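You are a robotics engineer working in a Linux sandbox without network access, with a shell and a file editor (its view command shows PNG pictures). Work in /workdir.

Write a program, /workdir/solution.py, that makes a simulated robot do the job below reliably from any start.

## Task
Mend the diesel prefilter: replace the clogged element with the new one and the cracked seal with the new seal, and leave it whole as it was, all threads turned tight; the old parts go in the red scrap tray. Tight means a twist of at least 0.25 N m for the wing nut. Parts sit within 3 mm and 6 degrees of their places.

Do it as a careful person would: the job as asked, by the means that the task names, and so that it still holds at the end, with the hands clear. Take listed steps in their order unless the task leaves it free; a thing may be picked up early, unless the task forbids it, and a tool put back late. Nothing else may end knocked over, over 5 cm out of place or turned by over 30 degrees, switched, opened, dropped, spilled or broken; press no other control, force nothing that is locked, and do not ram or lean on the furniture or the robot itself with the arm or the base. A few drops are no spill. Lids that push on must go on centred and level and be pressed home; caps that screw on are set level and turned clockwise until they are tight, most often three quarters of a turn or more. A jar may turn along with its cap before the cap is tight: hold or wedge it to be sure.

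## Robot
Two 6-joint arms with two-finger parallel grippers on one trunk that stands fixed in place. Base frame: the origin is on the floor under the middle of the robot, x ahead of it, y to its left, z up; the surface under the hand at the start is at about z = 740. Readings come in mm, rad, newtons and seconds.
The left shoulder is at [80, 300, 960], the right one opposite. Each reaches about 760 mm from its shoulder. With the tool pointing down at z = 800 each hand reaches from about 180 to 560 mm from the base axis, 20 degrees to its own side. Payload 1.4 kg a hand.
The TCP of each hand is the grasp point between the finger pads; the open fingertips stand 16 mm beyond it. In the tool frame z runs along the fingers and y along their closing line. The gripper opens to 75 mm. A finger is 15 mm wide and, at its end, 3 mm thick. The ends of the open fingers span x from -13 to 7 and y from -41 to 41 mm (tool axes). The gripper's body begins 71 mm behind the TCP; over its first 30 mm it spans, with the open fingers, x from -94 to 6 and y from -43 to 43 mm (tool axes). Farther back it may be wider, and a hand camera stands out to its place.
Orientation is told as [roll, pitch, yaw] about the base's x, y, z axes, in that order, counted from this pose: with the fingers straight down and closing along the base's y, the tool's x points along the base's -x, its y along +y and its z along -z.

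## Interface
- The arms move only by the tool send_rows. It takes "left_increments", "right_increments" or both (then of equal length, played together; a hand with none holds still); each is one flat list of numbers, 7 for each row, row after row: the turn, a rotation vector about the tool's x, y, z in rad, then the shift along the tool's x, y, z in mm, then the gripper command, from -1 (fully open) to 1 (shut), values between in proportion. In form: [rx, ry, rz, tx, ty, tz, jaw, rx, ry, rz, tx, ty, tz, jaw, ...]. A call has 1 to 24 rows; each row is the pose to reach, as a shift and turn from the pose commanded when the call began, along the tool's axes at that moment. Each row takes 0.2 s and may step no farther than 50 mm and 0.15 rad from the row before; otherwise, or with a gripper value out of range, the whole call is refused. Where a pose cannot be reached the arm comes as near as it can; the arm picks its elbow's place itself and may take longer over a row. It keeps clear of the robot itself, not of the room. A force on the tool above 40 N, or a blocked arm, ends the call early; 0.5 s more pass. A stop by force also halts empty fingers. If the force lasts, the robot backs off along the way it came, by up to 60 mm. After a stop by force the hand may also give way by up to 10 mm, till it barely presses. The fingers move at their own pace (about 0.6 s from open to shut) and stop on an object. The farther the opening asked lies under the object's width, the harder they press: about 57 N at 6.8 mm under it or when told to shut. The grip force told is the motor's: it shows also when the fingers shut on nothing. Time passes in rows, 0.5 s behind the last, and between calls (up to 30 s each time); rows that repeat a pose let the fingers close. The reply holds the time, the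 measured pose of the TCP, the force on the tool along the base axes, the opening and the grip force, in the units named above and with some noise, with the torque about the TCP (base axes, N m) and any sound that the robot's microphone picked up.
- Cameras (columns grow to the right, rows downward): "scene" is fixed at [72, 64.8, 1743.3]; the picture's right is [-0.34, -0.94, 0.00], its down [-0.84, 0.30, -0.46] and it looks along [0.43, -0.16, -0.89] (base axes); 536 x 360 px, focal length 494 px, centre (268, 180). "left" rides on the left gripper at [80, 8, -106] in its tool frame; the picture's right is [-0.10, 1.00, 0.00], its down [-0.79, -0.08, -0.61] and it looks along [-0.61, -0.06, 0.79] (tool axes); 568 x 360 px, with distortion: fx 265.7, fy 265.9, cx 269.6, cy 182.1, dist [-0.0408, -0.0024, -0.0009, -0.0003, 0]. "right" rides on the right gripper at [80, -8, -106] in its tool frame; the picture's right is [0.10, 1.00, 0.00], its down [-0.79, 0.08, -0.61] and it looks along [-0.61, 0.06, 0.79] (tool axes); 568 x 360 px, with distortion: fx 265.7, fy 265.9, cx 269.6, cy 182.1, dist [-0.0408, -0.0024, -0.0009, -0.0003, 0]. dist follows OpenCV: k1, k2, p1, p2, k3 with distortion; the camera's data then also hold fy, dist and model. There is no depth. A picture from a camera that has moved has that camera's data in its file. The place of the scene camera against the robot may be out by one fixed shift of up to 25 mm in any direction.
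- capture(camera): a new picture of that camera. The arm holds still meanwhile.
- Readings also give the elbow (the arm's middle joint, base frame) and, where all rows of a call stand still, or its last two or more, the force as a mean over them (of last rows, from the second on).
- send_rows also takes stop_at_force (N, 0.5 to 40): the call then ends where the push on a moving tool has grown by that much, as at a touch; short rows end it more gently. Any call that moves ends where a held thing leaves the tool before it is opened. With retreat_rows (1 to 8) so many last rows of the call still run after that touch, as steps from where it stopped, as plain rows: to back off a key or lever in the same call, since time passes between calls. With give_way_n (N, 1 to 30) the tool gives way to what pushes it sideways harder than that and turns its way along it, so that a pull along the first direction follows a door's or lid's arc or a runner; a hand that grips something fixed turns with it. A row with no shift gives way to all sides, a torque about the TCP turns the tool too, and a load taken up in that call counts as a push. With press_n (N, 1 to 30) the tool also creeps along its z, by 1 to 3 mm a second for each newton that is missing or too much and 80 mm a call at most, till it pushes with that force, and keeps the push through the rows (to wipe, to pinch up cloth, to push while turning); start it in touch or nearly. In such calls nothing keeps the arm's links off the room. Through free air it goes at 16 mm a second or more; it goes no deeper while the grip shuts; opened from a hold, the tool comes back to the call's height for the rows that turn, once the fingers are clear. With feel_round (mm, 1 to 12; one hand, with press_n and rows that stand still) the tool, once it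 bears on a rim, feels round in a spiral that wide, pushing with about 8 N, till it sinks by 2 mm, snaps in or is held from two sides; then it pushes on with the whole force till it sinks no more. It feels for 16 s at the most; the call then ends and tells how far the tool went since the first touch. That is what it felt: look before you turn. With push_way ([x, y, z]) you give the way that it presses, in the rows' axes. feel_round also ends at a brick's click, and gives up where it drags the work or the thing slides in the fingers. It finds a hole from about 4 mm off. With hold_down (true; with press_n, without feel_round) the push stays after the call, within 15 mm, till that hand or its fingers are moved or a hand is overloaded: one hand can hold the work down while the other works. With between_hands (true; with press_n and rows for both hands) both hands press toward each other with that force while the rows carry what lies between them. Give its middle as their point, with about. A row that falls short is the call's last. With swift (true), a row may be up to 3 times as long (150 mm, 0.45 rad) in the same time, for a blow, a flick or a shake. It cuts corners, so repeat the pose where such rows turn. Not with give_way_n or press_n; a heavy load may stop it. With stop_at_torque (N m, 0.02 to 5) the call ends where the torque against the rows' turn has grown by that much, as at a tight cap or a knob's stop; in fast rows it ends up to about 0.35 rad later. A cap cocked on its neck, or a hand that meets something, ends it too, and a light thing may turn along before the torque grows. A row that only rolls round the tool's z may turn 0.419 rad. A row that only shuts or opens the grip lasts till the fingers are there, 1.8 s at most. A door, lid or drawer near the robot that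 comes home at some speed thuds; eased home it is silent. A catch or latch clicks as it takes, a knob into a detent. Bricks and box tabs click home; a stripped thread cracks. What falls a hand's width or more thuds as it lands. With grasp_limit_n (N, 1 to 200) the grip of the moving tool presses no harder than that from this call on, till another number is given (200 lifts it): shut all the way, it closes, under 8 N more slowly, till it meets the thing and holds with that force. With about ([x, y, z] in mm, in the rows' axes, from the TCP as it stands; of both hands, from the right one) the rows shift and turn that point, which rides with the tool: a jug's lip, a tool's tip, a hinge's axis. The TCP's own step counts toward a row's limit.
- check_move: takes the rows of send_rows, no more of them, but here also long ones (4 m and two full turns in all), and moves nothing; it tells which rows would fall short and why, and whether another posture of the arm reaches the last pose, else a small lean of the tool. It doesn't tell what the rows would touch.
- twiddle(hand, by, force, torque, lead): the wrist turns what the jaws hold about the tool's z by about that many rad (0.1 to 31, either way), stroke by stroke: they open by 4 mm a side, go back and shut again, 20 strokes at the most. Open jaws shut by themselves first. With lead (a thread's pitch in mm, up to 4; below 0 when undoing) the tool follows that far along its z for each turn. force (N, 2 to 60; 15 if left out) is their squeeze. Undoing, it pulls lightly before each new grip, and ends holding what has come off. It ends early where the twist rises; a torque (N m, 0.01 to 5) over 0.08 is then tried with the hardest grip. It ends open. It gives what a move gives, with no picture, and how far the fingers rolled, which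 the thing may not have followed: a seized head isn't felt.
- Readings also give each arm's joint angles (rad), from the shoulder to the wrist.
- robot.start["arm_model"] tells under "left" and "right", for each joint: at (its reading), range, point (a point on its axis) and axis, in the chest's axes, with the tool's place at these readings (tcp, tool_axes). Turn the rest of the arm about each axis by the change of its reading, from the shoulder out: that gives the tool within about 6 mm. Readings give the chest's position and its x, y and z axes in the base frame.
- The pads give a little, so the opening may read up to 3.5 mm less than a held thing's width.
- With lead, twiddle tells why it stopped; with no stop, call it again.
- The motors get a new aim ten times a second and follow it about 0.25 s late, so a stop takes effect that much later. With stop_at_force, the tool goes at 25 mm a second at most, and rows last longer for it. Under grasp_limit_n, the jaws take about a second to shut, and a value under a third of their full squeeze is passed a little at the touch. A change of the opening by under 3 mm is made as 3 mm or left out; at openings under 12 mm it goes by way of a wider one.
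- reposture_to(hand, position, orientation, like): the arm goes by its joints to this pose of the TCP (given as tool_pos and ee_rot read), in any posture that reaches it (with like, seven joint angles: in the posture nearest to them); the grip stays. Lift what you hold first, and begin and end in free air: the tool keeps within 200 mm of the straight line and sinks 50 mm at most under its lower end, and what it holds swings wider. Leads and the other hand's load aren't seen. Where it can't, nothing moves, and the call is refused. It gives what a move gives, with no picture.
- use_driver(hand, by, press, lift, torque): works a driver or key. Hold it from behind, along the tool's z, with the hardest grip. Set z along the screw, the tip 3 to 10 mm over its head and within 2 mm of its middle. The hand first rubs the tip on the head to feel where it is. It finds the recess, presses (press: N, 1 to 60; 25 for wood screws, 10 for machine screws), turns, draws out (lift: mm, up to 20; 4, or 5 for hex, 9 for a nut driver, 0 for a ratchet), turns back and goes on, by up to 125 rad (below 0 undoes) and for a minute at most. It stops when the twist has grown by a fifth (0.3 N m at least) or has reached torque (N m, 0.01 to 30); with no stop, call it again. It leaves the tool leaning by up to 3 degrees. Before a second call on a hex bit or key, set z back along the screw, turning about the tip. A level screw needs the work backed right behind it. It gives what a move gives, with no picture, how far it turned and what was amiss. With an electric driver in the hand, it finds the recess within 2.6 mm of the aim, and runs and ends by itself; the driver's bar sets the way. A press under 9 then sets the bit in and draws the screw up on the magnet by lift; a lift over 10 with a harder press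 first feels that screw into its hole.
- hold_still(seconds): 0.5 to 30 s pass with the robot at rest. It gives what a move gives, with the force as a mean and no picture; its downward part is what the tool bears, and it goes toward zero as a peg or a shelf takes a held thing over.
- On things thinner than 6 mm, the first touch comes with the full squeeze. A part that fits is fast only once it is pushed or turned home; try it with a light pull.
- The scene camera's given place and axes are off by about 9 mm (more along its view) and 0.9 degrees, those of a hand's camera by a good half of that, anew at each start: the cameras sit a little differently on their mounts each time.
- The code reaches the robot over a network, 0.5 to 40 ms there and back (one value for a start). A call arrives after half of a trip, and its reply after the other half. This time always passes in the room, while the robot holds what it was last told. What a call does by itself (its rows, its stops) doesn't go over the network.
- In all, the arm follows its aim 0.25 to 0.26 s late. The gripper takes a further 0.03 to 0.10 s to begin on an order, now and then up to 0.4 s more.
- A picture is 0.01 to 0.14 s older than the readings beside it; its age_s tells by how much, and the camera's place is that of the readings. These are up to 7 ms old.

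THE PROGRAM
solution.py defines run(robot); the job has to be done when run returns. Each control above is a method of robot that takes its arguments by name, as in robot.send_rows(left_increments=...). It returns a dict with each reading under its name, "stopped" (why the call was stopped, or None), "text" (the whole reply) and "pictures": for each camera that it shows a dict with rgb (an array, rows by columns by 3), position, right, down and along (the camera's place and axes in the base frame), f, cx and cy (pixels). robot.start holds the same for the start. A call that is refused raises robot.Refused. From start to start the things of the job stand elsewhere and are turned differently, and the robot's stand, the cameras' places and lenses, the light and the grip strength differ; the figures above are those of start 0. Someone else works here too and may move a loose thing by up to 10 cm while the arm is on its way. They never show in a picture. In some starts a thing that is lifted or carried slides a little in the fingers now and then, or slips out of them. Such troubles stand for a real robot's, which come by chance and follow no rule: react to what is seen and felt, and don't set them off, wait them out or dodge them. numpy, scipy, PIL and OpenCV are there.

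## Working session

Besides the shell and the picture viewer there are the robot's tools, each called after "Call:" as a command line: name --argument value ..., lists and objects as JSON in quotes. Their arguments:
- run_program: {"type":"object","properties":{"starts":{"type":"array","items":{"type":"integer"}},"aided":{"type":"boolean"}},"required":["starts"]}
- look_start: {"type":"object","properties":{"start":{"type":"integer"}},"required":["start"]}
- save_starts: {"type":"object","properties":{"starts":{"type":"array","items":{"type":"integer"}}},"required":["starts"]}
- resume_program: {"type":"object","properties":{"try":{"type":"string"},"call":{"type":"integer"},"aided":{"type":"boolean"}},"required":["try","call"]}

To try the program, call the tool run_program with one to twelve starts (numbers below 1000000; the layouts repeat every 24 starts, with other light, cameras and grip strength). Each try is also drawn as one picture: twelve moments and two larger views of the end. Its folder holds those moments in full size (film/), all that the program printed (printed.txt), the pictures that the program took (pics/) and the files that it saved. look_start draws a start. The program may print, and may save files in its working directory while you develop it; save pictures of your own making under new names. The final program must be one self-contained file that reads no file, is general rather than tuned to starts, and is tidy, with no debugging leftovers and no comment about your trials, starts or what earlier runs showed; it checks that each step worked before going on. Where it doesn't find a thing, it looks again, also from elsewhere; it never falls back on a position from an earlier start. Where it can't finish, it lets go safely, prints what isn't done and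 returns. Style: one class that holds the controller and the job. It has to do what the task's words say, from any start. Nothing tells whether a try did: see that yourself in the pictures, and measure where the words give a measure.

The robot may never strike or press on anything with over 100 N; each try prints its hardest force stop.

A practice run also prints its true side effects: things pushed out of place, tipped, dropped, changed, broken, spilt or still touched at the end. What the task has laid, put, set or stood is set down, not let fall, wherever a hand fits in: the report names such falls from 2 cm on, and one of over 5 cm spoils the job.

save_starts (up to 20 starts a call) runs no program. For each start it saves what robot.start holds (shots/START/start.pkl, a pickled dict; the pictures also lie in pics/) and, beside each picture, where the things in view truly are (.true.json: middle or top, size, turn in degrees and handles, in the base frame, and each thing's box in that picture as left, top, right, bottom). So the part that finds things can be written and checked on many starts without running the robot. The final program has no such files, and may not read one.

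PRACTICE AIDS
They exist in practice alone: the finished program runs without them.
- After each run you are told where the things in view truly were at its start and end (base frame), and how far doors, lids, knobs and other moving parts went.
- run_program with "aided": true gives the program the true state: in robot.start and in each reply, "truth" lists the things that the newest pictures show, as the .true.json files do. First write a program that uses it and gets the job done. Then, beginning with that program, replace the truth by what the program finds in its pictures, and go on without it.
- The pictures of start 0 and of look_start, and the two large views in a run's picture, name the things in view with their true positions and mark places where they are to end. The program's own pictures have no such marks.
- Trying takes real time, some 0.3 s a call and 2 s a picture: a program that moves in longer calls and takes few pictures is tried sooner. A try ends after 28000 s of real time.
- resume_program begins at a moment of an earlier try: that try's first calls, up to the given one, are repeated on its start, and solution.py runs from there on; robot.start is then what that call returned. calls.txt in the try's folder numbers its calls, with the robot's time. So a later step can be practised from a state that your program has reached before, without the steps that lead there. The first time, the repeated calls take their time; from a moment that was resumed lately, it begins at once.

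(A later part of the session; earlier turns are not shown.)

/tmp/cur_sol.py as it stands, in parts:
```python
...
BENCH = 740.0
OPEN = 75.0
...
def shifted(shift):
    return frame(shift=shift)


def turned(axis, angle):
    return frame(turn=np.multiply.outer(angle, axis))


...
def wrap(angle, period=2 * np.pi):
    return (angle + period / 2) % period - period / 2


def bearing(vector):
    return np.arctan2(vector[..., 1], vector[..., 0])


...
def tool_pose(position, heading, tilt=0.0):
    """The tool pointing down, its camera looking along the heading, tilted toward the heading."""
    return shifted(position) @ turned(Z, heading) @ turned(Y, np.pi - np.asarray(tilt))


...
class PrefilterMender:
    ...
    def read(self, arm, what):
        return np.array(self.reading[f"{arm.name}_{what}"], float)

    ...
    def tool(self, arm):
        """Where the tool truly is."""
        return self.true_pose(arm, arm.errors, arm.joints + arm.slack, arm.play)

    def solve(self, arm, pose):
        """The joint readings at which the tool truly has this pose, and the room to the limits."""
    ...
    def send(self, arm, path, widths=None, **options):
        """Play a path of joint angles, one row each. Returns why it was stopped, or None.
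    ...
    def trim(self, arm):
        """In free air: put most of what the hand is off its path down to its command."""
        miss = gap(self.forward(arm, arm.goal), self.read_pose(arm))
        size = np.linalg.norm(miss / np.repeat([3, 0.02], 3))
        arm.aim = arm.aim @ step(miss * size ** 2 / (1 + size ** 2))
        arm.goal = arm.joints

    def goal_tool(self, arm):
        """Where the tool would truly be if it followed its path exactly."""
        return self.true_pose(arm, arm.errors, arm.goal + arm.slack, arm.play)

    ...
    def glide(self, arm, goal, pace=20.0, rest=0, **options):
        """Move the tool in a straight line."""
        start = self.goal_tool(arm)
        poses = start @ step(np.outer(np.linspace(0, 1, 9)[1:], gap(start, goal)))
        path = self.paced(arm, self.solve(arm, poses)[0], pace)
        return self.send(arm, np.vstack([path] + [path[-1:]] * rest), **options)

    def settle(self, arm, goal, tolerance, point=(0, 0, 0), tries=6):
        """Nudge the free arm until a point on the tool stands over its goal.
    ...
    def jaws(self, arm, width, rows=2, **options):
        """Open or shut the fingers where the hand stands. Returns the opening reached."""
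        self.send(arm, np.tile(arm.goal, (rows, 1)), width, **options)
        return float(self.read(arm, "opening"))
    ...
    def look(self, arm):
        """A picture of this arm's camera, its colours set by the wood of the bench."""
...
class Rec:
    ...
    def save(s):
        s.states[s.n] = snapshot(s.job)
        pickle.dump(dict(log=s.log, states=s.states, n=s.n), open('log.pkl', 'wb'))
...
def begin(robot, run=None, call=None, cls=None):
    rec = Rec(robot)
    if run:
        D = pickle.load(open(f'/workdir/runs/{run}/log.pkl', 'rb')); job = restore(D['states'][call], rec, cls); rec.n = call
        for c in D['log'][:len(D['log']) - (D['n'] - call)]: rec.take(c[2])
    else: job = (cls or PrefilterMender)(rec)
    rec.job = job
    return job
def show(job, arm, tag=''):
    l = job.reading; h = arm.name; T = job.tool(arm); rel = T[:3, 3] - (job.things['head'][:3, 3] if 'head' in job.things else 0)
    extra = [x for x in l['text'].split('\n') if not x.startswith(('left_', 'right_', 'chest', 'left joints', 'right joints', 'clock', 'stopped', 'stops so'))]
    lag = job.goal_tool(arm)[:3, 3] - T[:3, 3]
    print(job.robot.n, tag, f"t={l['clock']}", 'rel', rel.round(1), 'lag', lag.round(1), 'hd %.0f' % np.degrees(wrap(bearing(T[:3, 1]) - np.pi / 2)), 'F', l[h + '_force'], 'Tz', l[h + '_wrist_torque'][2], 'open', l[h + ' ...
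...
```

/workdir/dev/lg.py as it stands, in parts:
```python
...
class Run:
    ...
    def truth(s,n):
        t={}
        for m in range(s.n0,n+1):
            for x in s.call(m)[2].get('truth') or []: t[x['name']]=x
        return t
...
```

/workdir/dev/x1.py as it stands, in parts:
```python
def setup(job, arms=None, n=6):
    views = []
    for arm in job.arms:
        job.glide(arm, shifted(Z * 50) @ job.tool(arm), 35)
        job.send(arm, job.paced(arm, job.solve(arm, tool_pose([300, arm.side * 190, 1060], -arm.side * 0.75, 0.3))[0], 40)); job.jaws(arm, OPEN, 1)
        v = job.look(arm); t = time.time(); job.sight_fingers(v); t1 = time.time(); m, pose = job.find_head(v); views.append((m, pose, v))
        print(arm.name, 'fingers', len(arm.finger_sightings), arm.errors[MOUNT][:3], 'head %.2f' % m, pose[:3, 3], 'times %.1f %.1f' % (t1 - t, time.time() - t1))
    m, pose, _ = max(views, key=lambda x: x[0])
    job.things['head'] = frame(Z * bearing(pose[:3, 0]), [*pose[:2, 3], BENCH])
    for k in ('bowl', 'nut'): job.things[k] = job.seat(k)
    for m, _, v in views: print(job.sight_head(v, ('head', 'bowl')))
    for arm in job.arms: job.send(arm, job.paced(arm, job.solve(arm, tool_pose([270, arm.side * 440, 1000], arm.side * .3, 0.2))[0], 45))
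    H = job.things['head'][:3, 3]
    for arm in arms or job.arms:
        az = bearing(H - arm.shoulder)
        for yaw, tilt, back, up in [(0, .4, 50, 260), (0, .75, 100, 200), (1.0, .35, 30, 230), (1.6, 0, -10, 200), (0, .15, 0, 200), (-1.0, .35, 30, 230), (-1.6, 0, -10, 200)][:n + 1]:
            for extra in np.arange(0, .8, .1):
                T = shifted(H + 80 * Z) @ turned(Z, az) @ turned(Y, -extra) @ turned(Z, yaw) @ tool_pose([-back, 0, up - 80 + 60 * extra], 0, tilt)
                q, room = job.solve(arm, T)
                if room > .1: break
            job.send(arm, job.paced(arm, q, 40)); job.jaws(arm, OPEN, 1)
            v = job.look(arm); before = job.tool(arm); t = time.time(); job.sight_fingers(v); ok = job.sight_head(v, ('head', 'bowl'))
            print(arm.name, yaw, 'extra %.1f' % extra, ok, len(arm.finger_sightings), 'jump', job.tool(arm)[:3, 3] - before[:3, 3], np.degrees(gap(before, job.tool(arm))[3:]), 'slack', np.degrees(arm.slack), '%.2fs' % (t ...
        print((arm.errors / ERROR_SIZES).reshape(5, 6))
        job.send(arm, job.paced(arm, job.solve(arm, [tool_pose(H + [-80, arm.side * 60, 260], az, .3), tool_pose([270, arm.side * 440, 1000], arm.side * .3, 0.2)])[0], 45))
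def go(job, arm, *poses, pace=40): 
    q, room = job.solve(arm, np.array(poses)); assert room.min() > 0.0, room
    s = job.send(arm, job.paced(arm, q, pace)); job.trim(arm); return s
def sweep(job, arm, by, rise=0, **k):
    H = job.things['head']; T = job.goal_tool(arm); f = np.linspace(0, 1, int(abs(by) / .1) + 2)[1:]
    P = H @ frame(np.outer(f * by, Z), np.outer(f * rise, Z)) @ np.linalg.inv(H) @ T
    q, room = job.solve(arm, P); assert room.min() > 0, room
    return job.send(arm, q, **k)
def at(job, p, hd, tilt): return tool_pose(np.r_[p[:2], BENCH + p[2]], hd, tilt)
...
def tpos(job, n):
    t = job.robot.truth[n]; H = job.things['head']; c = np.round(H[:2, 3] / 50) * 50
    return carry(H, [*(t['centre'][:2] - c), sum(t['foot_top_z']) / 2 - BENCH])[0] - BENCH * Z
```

```bash
cd /workdir && cat runs/034_start16/printed.txt | cut -c1-250 | head -30
```

```text
401 down t=490.5 rel [ -1.6  -0.8 184.9] lag [-0.   0.1 -0.8] hd 28 F [0.3, 0.2, 0.4] Tz 0.02 open 45.0 26.1  
      wing nut [401.0, -101.0, 915.0] yaw 120.0 tilt 1 [903.0, 927.0] [46.0, 19.0, 23.0]
403 down t=491.5 rel [ -2.   -0.8 178.9] lag [ 0.4  0.1 -0.9] hd 29 F [2.3, 1.0, 0.3] Tz 0.0 open 45.0 26.1  
      wing nut [400.0, -101.0, 909.0] yaw 120.0 tilt 1 [897.0, 921.0] [46.0, 19.0, 23.0]
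405 down t=492.5 rel [ -2.1  -0.1 176.7] lag [ 0.7 -0.9 -4.7] hd 28 F [3.1, 2.2, 5.7] Tz 0.05 open 44.8 26.0  
      wing nut [400.0, -100.0, 907.0] yaw 120.0 tilt 0 [895.0, 919.0] [46.0, 19.0, 23.0]
407 down t=493.5 rel [ -2.   -0.  176.2] lag [  0.4  -0.7 -10.2] hd 28 F [4.1, 2.8, 8.6] Tz 0.0 open 44.8 26.2  
      wing nut [400.0, -100.0, 907.0] yaw 120.0 tilt 0 [895.0, 919.0] [46.0, 19.0, 23.0]
409 first t=498.8 rel [ -1.    1.7 176. ] lag [ -0.1   0.8 -10.2] hd -61 F [3.9, 2.2, 6.2] Tz 0.15 open 44.8 25.7  
      wing nut [400.0, -100.0, 907.0] yaw 31.0 tilt 0 [895.0, 918.0] [46.0, 19.0, 23.0]
413 stroke t=509.7 rel [ -0.6   1.1 177.9] lag [-0.3  0.4 -1.9] hd -62 F [1.3, -0.3, 0.8] Tz 0.1 open 44.8 27.7  
      wing nut [400.0, -100.0, 906.0] yaw -149.0 tilt 0 [894.0, 918.0] [46.0, 19.0, 23.0]
416 stroke t=519.4 rel [ -0.4   0.9 177. ] lag [-0.5  0.6 -1.6] hd -62 F [3.4, 0.9, 2.2] Tz 0.08 open 44.8 28.0  
      wing nut [400.0, -100.0, 905.0] yaw 32.0 tilt 0 [894.0, 917.0] [46.0, 19.0, 23.0]
419 stroke t=529.5 rel [ -0.5   1.3 176.5] lag [-0.3  0.2 -1.7] hd -62 F [2.3, 1.7, 0.9] Tz 0.1 open 45.0 27.6  
      wing nut [400.0, -100.0, 905.0] yaw -148.0 tilt 0 [893.0, 916.0] [46.0, 19.0, 23.0]
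422 stroke t=540.8 rel [ -0.9   1.4 175.4] lag [ 0.1  0.1 -1.3] hd -62 F [-0.7, 0.1, -0.1] Tz 0.11 open 45.0 27.7  
      wing nut [400.0, -100.0, 904.0] yaw 33.0 tilt 0 [893.0, 916.0] [46.0, 19.0, 23.0]
425 stroke t=551.8 rel [ -1.   2. 175.] lag [ 0.2 -0.5 -1.5] hd -62 F [-5.4, -4.2, 1.0] Tz 0.1 open 45.0 28.0  
      wing nut [400.0, -100.0, 904.0] yaw -146.0 tilt 0 [892.0, 915.0] [46.0, 19.0, 23.0]
428 stroke t=561.9 rel [ -0.1  -0.5 175.3] lag [-0.8  2.  -2.4] hd -62 F [-2.5, -1.0, 0.2] Tz 0.09 open 45.0 28.9  
      wing nut [400.0, -100.0, 903.0] yaw 34.0 tilt 0 [891.0, 914.0] [46.0, 19.0, 23.0]
431 stroke t=571.6 rel [ -1.    1.3 173.5] lag [ 0.2  0.2 -1.2] hd -62 F [-4.4, -2.8, 0.4] Tz 0.14 open 44.8 28.3  
      wing nut [400.0, -100.0, 902.0] yaw -146.0 tilt 0 [891.0, 914.0] [46.0, 19.0, 23.0]
434 stroke t=582.1 rel [ -0.7   0.7 172.9] lag [-0.1  0.8 -1.3] hd -62 F [1.6, 1.3, 0.2] Tz 0.01 open 44.8 28.5  
      wing nut [400.0, -100.0, 902.0] yaw 35.0 tilt 0 [890.0, 913.0] [46.0, 19.0, 23.0]
437 stroke t=592.2 rel [ -0.7   1.  172.6] lag [-0.1  0.5 -1.6] hd -62 F [-1.9, -1.2, 0.0] Tz 0.08 open 44.8 28.2  
      wing nut [400.0, -100.0, 901.0] yaw -144.0 tilt 0 [889.0, 913.0] [46.0, 19.0, 23.0]
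440 stroke t=603.1 rel [ -0.7   0.1 171.1] lag [-0.1  1.3 -0.7] hd -62 F [-6.7, -3.3, -2.7] Tz 0.14 open 44.8 27.9  
      wing nut [400.0, -100.0, 900.0] yaw 37.0 tilt 0 [889.0, 912.0] [46.0, 19.0, 23.0]
```

```bash
cd /workdir; cat > dev/e16.py <<'E'
def run(robot):
    job = begin(robot, '034_start16', 447)
    try:
        R, L = job.arms; HP = job.things['head']; H = HP[:3, 3]; h = H[:2]; az = .5
        def y(): job.look(R); return job.robot.truth['wing nut']['yaw']
        def probe(by, n, tag):
            for k in range(n):
                sweep(job, R, by); l = job.reading; print(job.robot.n, tag, 'cmd %.1f hd %.1f' % tuple(np.degrees(wrap(bearing(T[:3, 1]) - np.pi / 2)) for T in (job.goal_tool(R), job.tool(R))), 'nut', y(), 'T', l['right_wrist_torque'], 'F', l['right_force'], l['right_opening'], l['right_finger_force'], l['stopped'] or '', 'heard' in l['text'])
                if l['right_finger_force'] < 5: break
        job.jaws(R, 0, grasp_limit_n=200); probe(-.04, 8, 'tips'); job.trim(R); job.glide(R, job.tool(R)); job.jaws(R, 60)
        hd = wrap(np.radians(y() - 1.4) - az, np.pi) + az
        job.glide(R, at(job, [*h, 169], hd, .2)); job.jaws(R, 30); job.settle(R, at(job, [*h, 169], hd, .2) @ shifted(2 * X), .7); job.look(R); job.jaws(R, 0); show(job, R, 'hub')
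        probe(.03, 8, 'undo'); probe(-.04, 20, 'hub'); job.trim(R); job.glide(R, job.tool(R));  probe(.04, 14, 'undo')
    finally: job.robot.save()
E
dev/mk x1.py e16.py
```

```text
(no output)
```

Call:
resume_program --try "034_start16" --call 447 --aided true

```text
start 16: the program ran to its end; ended at 674 s after 110 calls; force stops 0; side effects: pf nut is still touched; picture: runs/035_start16/film.png
truly, at the start (base frame, mm): new seal middle [362.0, -267.0, 755.0], turned -73.0 degrees; new element middle [391.0, -376.0, 770.0], turned 51.0 degrees; element collar middle [400.0, -100.0, 872.0], turned -90.0 degrees; filter bowl middle [400.0, -100.0, 842.0], turned -90.0 degrees; wing nut middle [400.0, -100.0, 899.0], turned -90.0 degrees; clogged element middle [400.0, -100.0, 833.0], turned -90.0 degrees; cracked seal middle [400.0, -100.0, 793.0], turned -90.0 degrees; scrap top [400.0, 170.0, 744.0], turned -90.0 degrees; seal rest middle [362.0, -267.0, 746.0], turned -73.0 degrees; red scrap tray middle [400.0, 170.0, 755.0], turned -90.0 degrees; leaflet middle [626.0, 26.0, 873.0], turned -86.0 degrees
truly, at the end (base frame, mm): new seal middle [400.0, -100.0, 793.0], turned 39.0 degrees; new element middle [400.0, -100.0, 833.0], turned 97.0 degrees; element collar middle [400.0, -101.0, 872.0], turned -98.0 degrees; filter bowl middle [400.0, -100.0, 842.0], turned -77.0 degrees; wing nut middle [400.0, -100.0, 900.0], turned 164.0 degrees; clogged element middle [442.0, -493.0, 770.0], turned -132.0 degrees; cracked seal middle [521.0, -351.0, 743.0], turned -146.0 degrees; scrap top [400.0, 170.0, 744.0], turned -90.0 degrees; red scrap tray middle [400.0, 170.0, 755.0], turned -90.0 degrees; seal rest middle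 [363.0, -266.0, 746.0], turned -72.0 degrees; leaflet middle [626.0, 26.0, 873.0], turned -86.0 degrees
505 hub cmd -43.4 hd -42.1 nut 143.0 T [0.05, -0.08, 0.19] F [0.3, -0.3, -0.2] 17.8 58.4  False
507 hub cmd -45.7 hd -44.6 nut 143.0 T [0.09, -0.05, 0.19] F [-2.2, -2.3, -0.2] 17.6 58.3  False
509 hub cmd -48.1 hd -47.4 nut 143.0 T [0.2, 0.01, 0.2] F [7.3, 2.3, 1.1] 17.4 58.2  False
511 hub cmd -50.3 hd -49.8 nut 143.0 T [0.24, -0.14, 0.01] F [-0.7, -2.2, 0.4] 17.4 57.5  False
513 hub cmd -52.6 hd -52.5 nut 143.0 T [0.31, -0.16, 0.02] F [-1.5, -2.1, -0.4] 17.3 57.5  False
515 hub cmd -54.9 hd -54.7 nut 143.0 T [0.22, -0.16, -0.04] F [0.8, 0.6, 0.8] 17.0 58.0  False
517 hub cmd -57.2 hd -57.0 nut 143.0 T [0.06, -0.11, 0.06] F [0.6, -0.9, 1.0] 17.0 58.1  False
519 hub cmd -59.4 hd -58.2 nut 143.0 T [0.09, 0.02, 0.15] F [1.3, 0.5, 0.8] 16.8 57.9  False
521 hub cmd -61.8 hd -59.8 nut 141.0 T [0.35, -0.07, 0.37] F [0.0, -0.8, -0.4] 16.8 57.4  False
523 hub cmd -64.0 hd -61.9 nut 139.0 T [0.13, 0.13, 0.3] F [-1.1, -2.7, -0.3] 16.8 58.2  False
525 hub cmd -66.4 hd -63.8 nut 138.0 T [0.19, 0.11, 0.49] F [-3.6, -2.0, -0.1] 16.8 58.1  False
527 hub cmd -68.7 hd -65.8 nut 136.0 T [-0.08, 0.12, 0.49] F [-0.6, -1.6, 0.1] 16.8 58.0  False
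530 undo cmd -63.6 hd -65.8 nut 136.0 T [0.05, -0.04, 0.06] F [2.7, 1.3, 1.7] 16.8 57.8  False
532 undo cmd -61.3 hd -64.9 nut 136.0 T [-0.05, 0.03, -0.23] F [-6.1, -1.7, 0.3] 16.8 58.2  False
534 undo cmd -59.0 hd -63.9 nut 137.0 T [0.17, -0.06, -0.49] F [5.5, 3.1, 1.0] 16.8 57.9  False
536 undo cmd -56.7 hd -61.2 nut 139.0 T [0.18, -0.2, -0.39] F [-0.6, 0.7, 0.5] 16.8 57.8  False
538 undo cmd -54.4 hd -58.3 nut 142.0 T [-0.04, 0.1, -0.19] F [-1.7, -0.2, 0.3] 17.0 57.1  False
540 undo cmd -52.1 hd -55.9 nut 144.0 T [-0.02, -0.12, -0.23] F [-1.5, -0.2, -0.7] 16.8 58.3  False
542 undo cmd -49.9 hd -53.1 nut 147.0 T [0.09, -0.28, -0.11] F [-0.8, -0.3, 0.8] 16.8 58.2  False
544 undo cmd -47.5 hd -50.2 nut 150.0 T [0.01, 0.02, -0.12] F [2.5, 1.4, 0.3] 16.8 58.1  False
546 undo cmd -45.3 hd -47.6 nut 153.0 T [-0.05, 0.09, 0.06] F [-3.0, -2.5, 0.6] 16.8 57.6  False
548 undo cmd -43.0 hd -45.9 nut 155.0 T [-0.16, -0.11, -0.07] F [-1.6, 1.2, -0.3] 16.8 58.3  False
550 undo cmd -40.7 hd -43.3 nut 157.0 T [0.03, 0.04, 0.03] F [5.2, 2.7, 2.1] 16.8 58.0  False
552 undo cmd -38.5 hd -41.1 nut 159.0 T [-0.07, 0.16, -0.13] F [-4.9, -2.5, -1.3] 16.8 58.2  False
554 undo cmd -36.1 hd -38.8 nut 162.0 T [-0.2, -0.05, -0.13] F [-0.1, 0.5, 0.1] 16.8 58.5  False
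556 undo cmd -33.9 hd -36.7 nut 164.0 T [-0.12, 0.04, -0.04] F [6.1, 4.4, 1.3] 16.8 58.2  False
```

```bash
cd /workdir && cat runs/035_start16/printed.txt | cut -c1-250 | head -28
```

```text
449 tips cmd 40.8 hd 42.0 nut 144.0 T [0.07, 0.11, 0.1] F [-0.4, -0.7, -0.4] 44.5 56.0  False
451 tips cmd 38.5 hd 40.6 nut 143.0 T [-0.11, 0.01, 0.3] F [-0.4, 0.3, 0.0] 44.5 56.0  False
453 tips cmd 36.2 hd 38.7 nut 141.0 T [0.01, 0.01, 0.37] F [5.5, 3.2, 0.8] 44.5 56.7  False
455 tips cmd 33.9 hd 36.9 nut 139.0 T [-0.02, 0.12, 0.38] F [0.2, 0.5, 1.1] 44.5 56.2  False
457 tips cmd 31.6 hd 34.3 nut 138.0 T [0.11, 0.17, 0.4] F [4.6, 2.2, 2.8] 44.3 55.1  False
459 tips cmd 29.3 hd 29.7 nut 145.0 T [0.11, 0.19, 0.04] F [-0.1, -0.3, 0.4] 34.7 0.2  False
472 hub t=639.5 rel [ -1.7   1.5 166.4] lag [ 0.1 -0.4 -0.1] hd -37 F [-2.2, -0.7, 0.1] Tz -0.01 open 17.8 57.9  
473 undo cmd -34.9 hd -35.4 nut 146.0 T [0.06, -0.11, -0.12] F [-6.4, -1.7, 0.4] 17.8 57.3  False
475 undo cmd -33.2 hd -34.2 nut 147.0 T [-0.03, -0.07, -0.1] F [-2.8, -0.7, 0.0] 17.8 58.1  False
477 undo cmd -31.4 hd -31.9 nut 150.0 T [-0.13, 0.01, -0.13] F [1.3, 1.9, -0.3] 17.8 58.2  False
479 undo cmd -29.8 hd -30.3 nut 151.0 T [-0.07, -0.1, -0.13] F [3.3, 3.1, -1.1] 17.8 57.9  False
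481 undo cmd -28.1 hd -28.6 nut 153.0 T [0.02, -0.14, -0.05] F [-3.9, -1.2, 0.1] 17.8 58.1  False
483 undo cmd -26.4 hd -26.6 nut 155.0 T [-0.19, 0.14, 0.03] F [-3.4, -2.7, 0.3] 17.8 58.1  False
485 undo cmd -24.7 hd -25.3 nut 156.0 T [-0.11, -0.06, -0.11] F [3.1, 1.0, 0.1] 17.8 58.2  False
487 undo cmd -22.9 hd -23.2 nut 158.0 T [-0.11, -0.13, -0.09] F [0.2, 0.8, -1.7] 17.8 57.9  False
489 hub cmd -25.2 hd -25.2 nut 157.0 T [0.05, 0.18, 0.09] F [-1.2, -0.8, -0.2] 17.8 58.9  False
491 hub cmd -27.3 hd -27.2 nut 155.0 T [0.03, -0.2, 0.16] F [-6.9, -4.9, 1.3] 17.8 57.9  False
493 hub cmd -29.7 hd -29.4 nut 152.0 T [-0.03, 0.09, 0.08] F [-1.9, -1.0, 0.7] 17.8 57.9  False
495 hub cmd -32.0 hd -31.9 nut 150.0 T [0.22, -0.02, 0.11] F [-2.8, -2.7, 0.1] 17.8 57.7  False
497 hub cmd -34.3 hd -33.7 nut 148.0 T [0.22, -0.03, 0.1] F [-3.7, -3.4, 0.1] 17.8 58.1  False
499 hub cmd -36.5 hd -36.0 nut 146.0 T [0.05, 0.1, 0.04] F [5.2, 4.1, 1.7] 17.8 57.9  False
501 hub cmd -38.8 hd -37.7 nut 144.0 T [0.13, -0.04, 0.16] F [-0.9, -1.4, -0.5] 17.8 57.5  False
503 hub cmd -41.1 hd -40.1 nut 143.0 T [0.12, 0.04, 0.21] F [-1.2, -1.4, -0.1] 17.8 58.0  False
505 hub cmd -43.4 hd -42.1 nut 143.0 T [0.05, -0.08, 0.19] F [0.3, -0.3, -0.2] 17.8 58.4  False
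507 hub cmd -45.7 hd -44.6 nut 143.0 T [0.09, -0.05, 0.19] F [-2.2, -2.3, -0.2] 17.6 58.3  False
509 hub cmd -48.1 hd -47.4 nut 143.0 T [0.2, 0.01, 0.2] F [7.3, 2.3, 1.1] 17.4 58.2  False
511 hub cmd -50.3 hd -49.8 nut 143.0 T [0.24, -0.14, 0.01] F [-0.7, -2.2, 0.4] 17.4 57.5  False
513 hub cmd -52.6 hd -52.5 nut 143.0 T [0.31, -0.16, 0.02] F [-1.5, -2.1, -0.4] 17.3 57.5  False
```

```bash
cd /workdir; python3 - <<'E'
s=open('/workdir/dev/e16.py').read()
a=s.index("        job.jaws(R, 0, grasp_limit_n=200)"); b=s.index("    finally")
s=s[:a]+"""        job.jaws(R, 58)
        for tq in (.35, .5, .7):
            hd = np.radians(y() - 1.4 - 90)
            job.glide(R, at(job, [*h, 169], hd, .2)); job.settle(R, at(job, [*h, 169], hd, .2) @ shifted(3 * X), .7); job.look(R); job.jaws(R, 0, grasp_limit_n=200); show(job, R, 'tips'); print(y())
            T = job.goal_tool(R); P = HP @ turned(Z, -np.linspace(0, .6, 25)[1:]) @ np.linalg.inv(HP) @ T
            job.send(R, job.solve(R, P)[0], stop_at_torque=tq); show(job, R, 'tight'); print(y()); job.jaws(R, 58); print(y())
        hd = np.radians(y() - 1.4 - 90); job.settle(R, at(job, [*h, 169], hd + .05, .2) @ shifted(3 * X), .7); job.jaws(R, 0)
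        probe(-.05, 20, 'tips')
"""+s[b:]
open('/workdir/dev/e16.py','w').write(s)
E
dev/mk x1.py e16.py
```

```text
(no output)
```

Call:
resume_program --try "034_start16" --call 447 --aided true

```text
start 16: the program ran to its end; ended at 668 s after 78 calls; force stops 0; side effects: pf nut is still touched; picture: runs/036_start16/film.png
truly, at the start (base frame, mm): new seal middle [362.0, -267.0, 755.0], turned -73.0 degrees; new element middle [391.0, -376.0, 770.0], turned 51.0 degrees; element collar middle [400.0, -100.0, 872.0], turned -90.0 degrees; filter bowl middle [400.0, -100.0, 842.0], turned -90.0 degrees; wing nut middle [400.0, -100.0, 899.0], turned -90.0 degrees; clogged element middle [400.0, -100.0, 833.0], turned -90.0 degrees; cracked seal middle [400.0, -100.0, 793.0], turned -90.0 degrees; scrap top [400.0, 170.0, 744.0], turned -90.0 degrees; seal rest middle [362.0, -267.0, 746.0], turned -73.0 degrees; red scrap tray middle [400.0, 170.0, 755.0], turned -90.0 degrees; leaflet middle [626.0, 26.0, 873.0], turned -86.0 degrees
truly, at the end (base frame, mm): new seal middle [400.0, -100.0, 793.0], turned 39.0 degrees; new element middle [400.0, -100.0, 833.0], turned 97.0 degrees; element collar middle [400.0, -101.0, 872.0], turned -98.0 degrees; filter bowl middle [400.0, -100.0, 842.0], turned -78.0 degrees; wing nut middle [400.0, -100.0, 900.0], turned 165.0 degrees; clogged element middle [442.0, -493.0, 770.0], turned -132.0 degrees; cracked seal middle [521.0, -351.0, 743.0], turned -146.0 degrees; scrap top [400.0, 170.0, 744.0], turned -90.0 degrees; red scrap tray middle [400.0, 170.0, 755.0], turned -90.0 degrees; seal rest middle [363.0, -266.0, 746.0], turned -72.0 degrees; leaflet middle [626.0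, 26.0, 873.0], turned -86.0 degrees
. 0. 0.] hd 45 F [-1.1, -0.4, 0.7] Tz -0.06 open 44.6 58.2 stopped in row 6 (right hand): the torque grew by the amount asked; the commanded pose is now the measured one 
137.0
137.0
475 tips t=643.5 rel [ -2.3  -1.9 167.9] lag [ 0.3 -0.5  0.8] hd 45 F [-1.9, -1.1, -0.1] Tz -0.02 open 44.6 58.2  
137.0
477 tight t=647.7 rel [ -3.   -1.1 168. ] lag [0. 0. 0.] hd 38 F [0.6, 0.9, 0.1] Tz -0.05 open 44.6 57.6 stopped in row 9 (right hand): the torque grew by the amount asked; the commanded pose is now the measured one 
130.0
130.0
486 tips cmd 38.2 hd 40.7 nut 130.0 T [0.01, -0.11, 0.45] F [0.7, -0.9, 0.4] 44.6 57.7  False
488 tips cmd 35.3 hd 38.9 nut 130.0 T [-0.05, 0.16, 0.7] F [-4.6, -4.0, -0.3] 44.6 57.7  False
490 tips cmd 32.4 hd 36.7 nut 129.0 T [0.23, 0.16, 0.69] F [-1.2, -2.6, -0.3] 44.6 57.5  False
492 tips cmd 29.6 hd 34.3 nut 128.0 T [-0.01, 0.14, 0.63] F [5.9, 2.9, 0.3] 44.6 57.6  False
494 tips cmd 26.7 hd 31.9 nut 127.0 T [0.16, 0.32, 0.69] F [9.0, 2.5, 2.8] 44.6 58.0  False
496 tips cmd 23.9 hd 29.2 nut 125.0 T [0.18, 0.08, 0.85] F [-2.7, -2.7, 0.0] 44.6 57.8  False
498 tips cmd 21.0 hd 25.2 nut 125.0 T [0.04, 0.14, 0.74] F [-3.0, -2.2, -1.1] 44.6 57.8  False
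500 tips cmd 18.1 hd 20.8 nut 125.0 T [-0.1, 0.05, 0.55] F [3.0, 1.9, 0.2] 44.3 56.3  False
502 tips cmd 14.9 hd 14.9 nut 129.0 T [0.08, 0.07, 0.05] F [0.1, 1.2, 0.6] 29.8 57.4 stopped in row 1 (right hand): the held thing left the tool; the commanded pose is now the measured one False
504 tips cmd 12.1 hd 13.1 nut 129.0 T [0.55, 0.15, 0.18] F [-1.5, -1.8, 1.0] 29.4 57.9  False
506 tips cmd 9.2 hd 10.1 nut 129.0 T [0.52, 0.24, 0.1] F [0.0, -3.0, 0.0] 29.0 58.5  False
508 tips cmd 6.3 hd 6.6 nut 129.0 T [0.59, 0.13, 0.04] F [0.7, -1.7, -0.7] 28.6 58.4  False
510 tips cmd 3.5 hd 3.4 nut 129.0 T [0.45, 0.07, 0.01] F [-1.7, -2.4, -0.4] 28.2 58.0  False
512 tips cmd 0.6 hd -0.6 nut -180.0 T [-0.31, 0.34, -0.05] F [1.0, -0.4, 0.4] 4.0 57.6  False
514 tips cmd -2.4 hd -2.4 nut 179.0 T [0.0, -0.21, 0.06] F [-6.4, -2.9, -0.5] 3.8 57.4  False
516 tips cmd -5.3 hd -5.0 nut 176.0 T [0.04, 0.2, 0.06] F [3.7, 1.3, 1.6] 3.8 57.6  False
518 tips cmd -8.0 hd -8.2 nut 173.0 T [0.03, 0.0, 0.02] F [7.4, 4.1, -0.2] 3.8 57.9  False
520 tips cmd -10.9 hd -10.9 nut 171.0 T [0.09, 0.15, 0.06] F [1.3, -1.3, -0.5] 3.8 57.5  False
522 tips cmd -13.8 hd -13.8 nut 168.0 T [0.09, 0.2, 0.11] F [8.5, 2.7, 0.3] 3.8 57.9  False
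524 tips cmd -16.6 hd -16.4 nut 165.0 T [0.08, 0.11, 0.08] F [-0.3, -1.3, -0.2] 3.8 58.0  False
```

```bash
cd /workdir && cat runs/036_start16/printed.txt | cut -c1-250 | head -18
```

```text
454 tips t=628.4 rel [ -2.   -2.4 167.7] lag [0.2 0.  0.2] hd 54 F [-1.1, 0.2, 0.3] Tz 0.01 open 44.6 58.3  
145.0
456 tight t=631.0 rel [ -2.4  -1.7 167.8] lag [0. 0. 0.] hd 50 F [0.4, 0.2, 1.9] Tz -0.05 open 44.6 58.6 stopped in row 7 (right hand): the torque grew by the amount asked; the commanded pose is now the measured one 
140.0
140.0
464 tips t=635.4 rel [ -2.3  -2.6 168.8] lag [0.5 0.3 0.3] hd 49 F [1.0, 1.0, 0.2] Tz -0.02 open 44.6 58.5  
140.0
466 tight t=637.9 rel [ -2.6  -2.2 168.6] lag [0. 0. 0.] hd 45 F [-1.1, -0.4, 0.7] Tz -0.06 open 44.6 58.2 stopped in row 6 (right hand): the torque grew by the amount asked; the commanded pose is now the measured one 
137.0
137.0
475 tips t=643.5 rel [ -2.3  -1.9 167.9] lag [ 0.3 -0.5  0.8] hd 45 F [-1.9, -1.1, -0.1] Tz -0.02 open 44.6 58.2  
137.0
477 tight t=647.7 rel [ -3.   -1.1 168. ] lag [0. 0. 0.] hd 38 F [0.6, 0.9, 0.1] Tz -0.05 open 44.6 57.6 stopped in row 9 (right hand): the torque grew by the amount asked; the commanded pose is now the measured one 
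130.0
130.0
486 tips cmd 38.2 hd 40.7 nut 130.0 T [0.01, -0.11, 0.45] F [0.7, -0.9, 0.4] 44.6 57.7  False
488 tips cmd 35.3 hd 38.9 nut 130.0 T [-0.05, 0.16, 0.7] F [-4.6, -4.0, -0.3] 44.6 57.7  False
490 tips cmd 32.4 hd 36.7 nut 129.0 T [0.23, 0.16, 0.69] F [-1.2, -2.6, -0.3] 44.6 57.5  False
```

```bash
cd /workdir; cat > dev/e17.py <<'E'
def run(robot):
    job = begin(robot)
    try:
        setup(job)
        H = job.things['head'][:3, 3]
        for n, z in (('new seal', 15), ('new element', 60), ('red scrap tray', 60)):
            p = tpos(job, n); arm = min(job.arms, key=lambda a: np.hypot(*(p - a.shoulder)[:2])); az = bearing(p - arm.shoulder)
            if np.hypot(*(p - H)[:2]) < 150: z = 180
            for back in range(0, 200, 20):
                T = shifted([*p[:2], BENCH]) @ turned(Z, az) @ tool_pose([-back, 0, 230], 0, .15)
                if job.solve(arm, T)[1] > .1: break
            go(job, arm, T); job.jaws(arm, OPEN, 1); job.look(arm)
            if z < 100 and back < 30: job.glide(arm, shifted((z + 60 - 230) * Z) @ T, 15, rest=1); job.look(arm); job.glide(arm, T, 40)
            go(job, arm, tool_pose([270, arm.side * 440, 1000], arm.side * .3, 0.2))
    finally: job.robot.save()
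E
sed -i "s/^            print(arm.name, yaw, 'extra.*/            ok or print(arm.name, yaw, 'FAILED')/; s/^        print((arm.errors \/ ERROR_SIZES).reshape(5, 6))/        print(np.abs((arm.errors - USUAL_ERRORS) \/ ERROR_SIZES).max().round(1), end=' ')/" dev/x1.py; dev/mk x1.py e17.py
```

```text
(no output)
```

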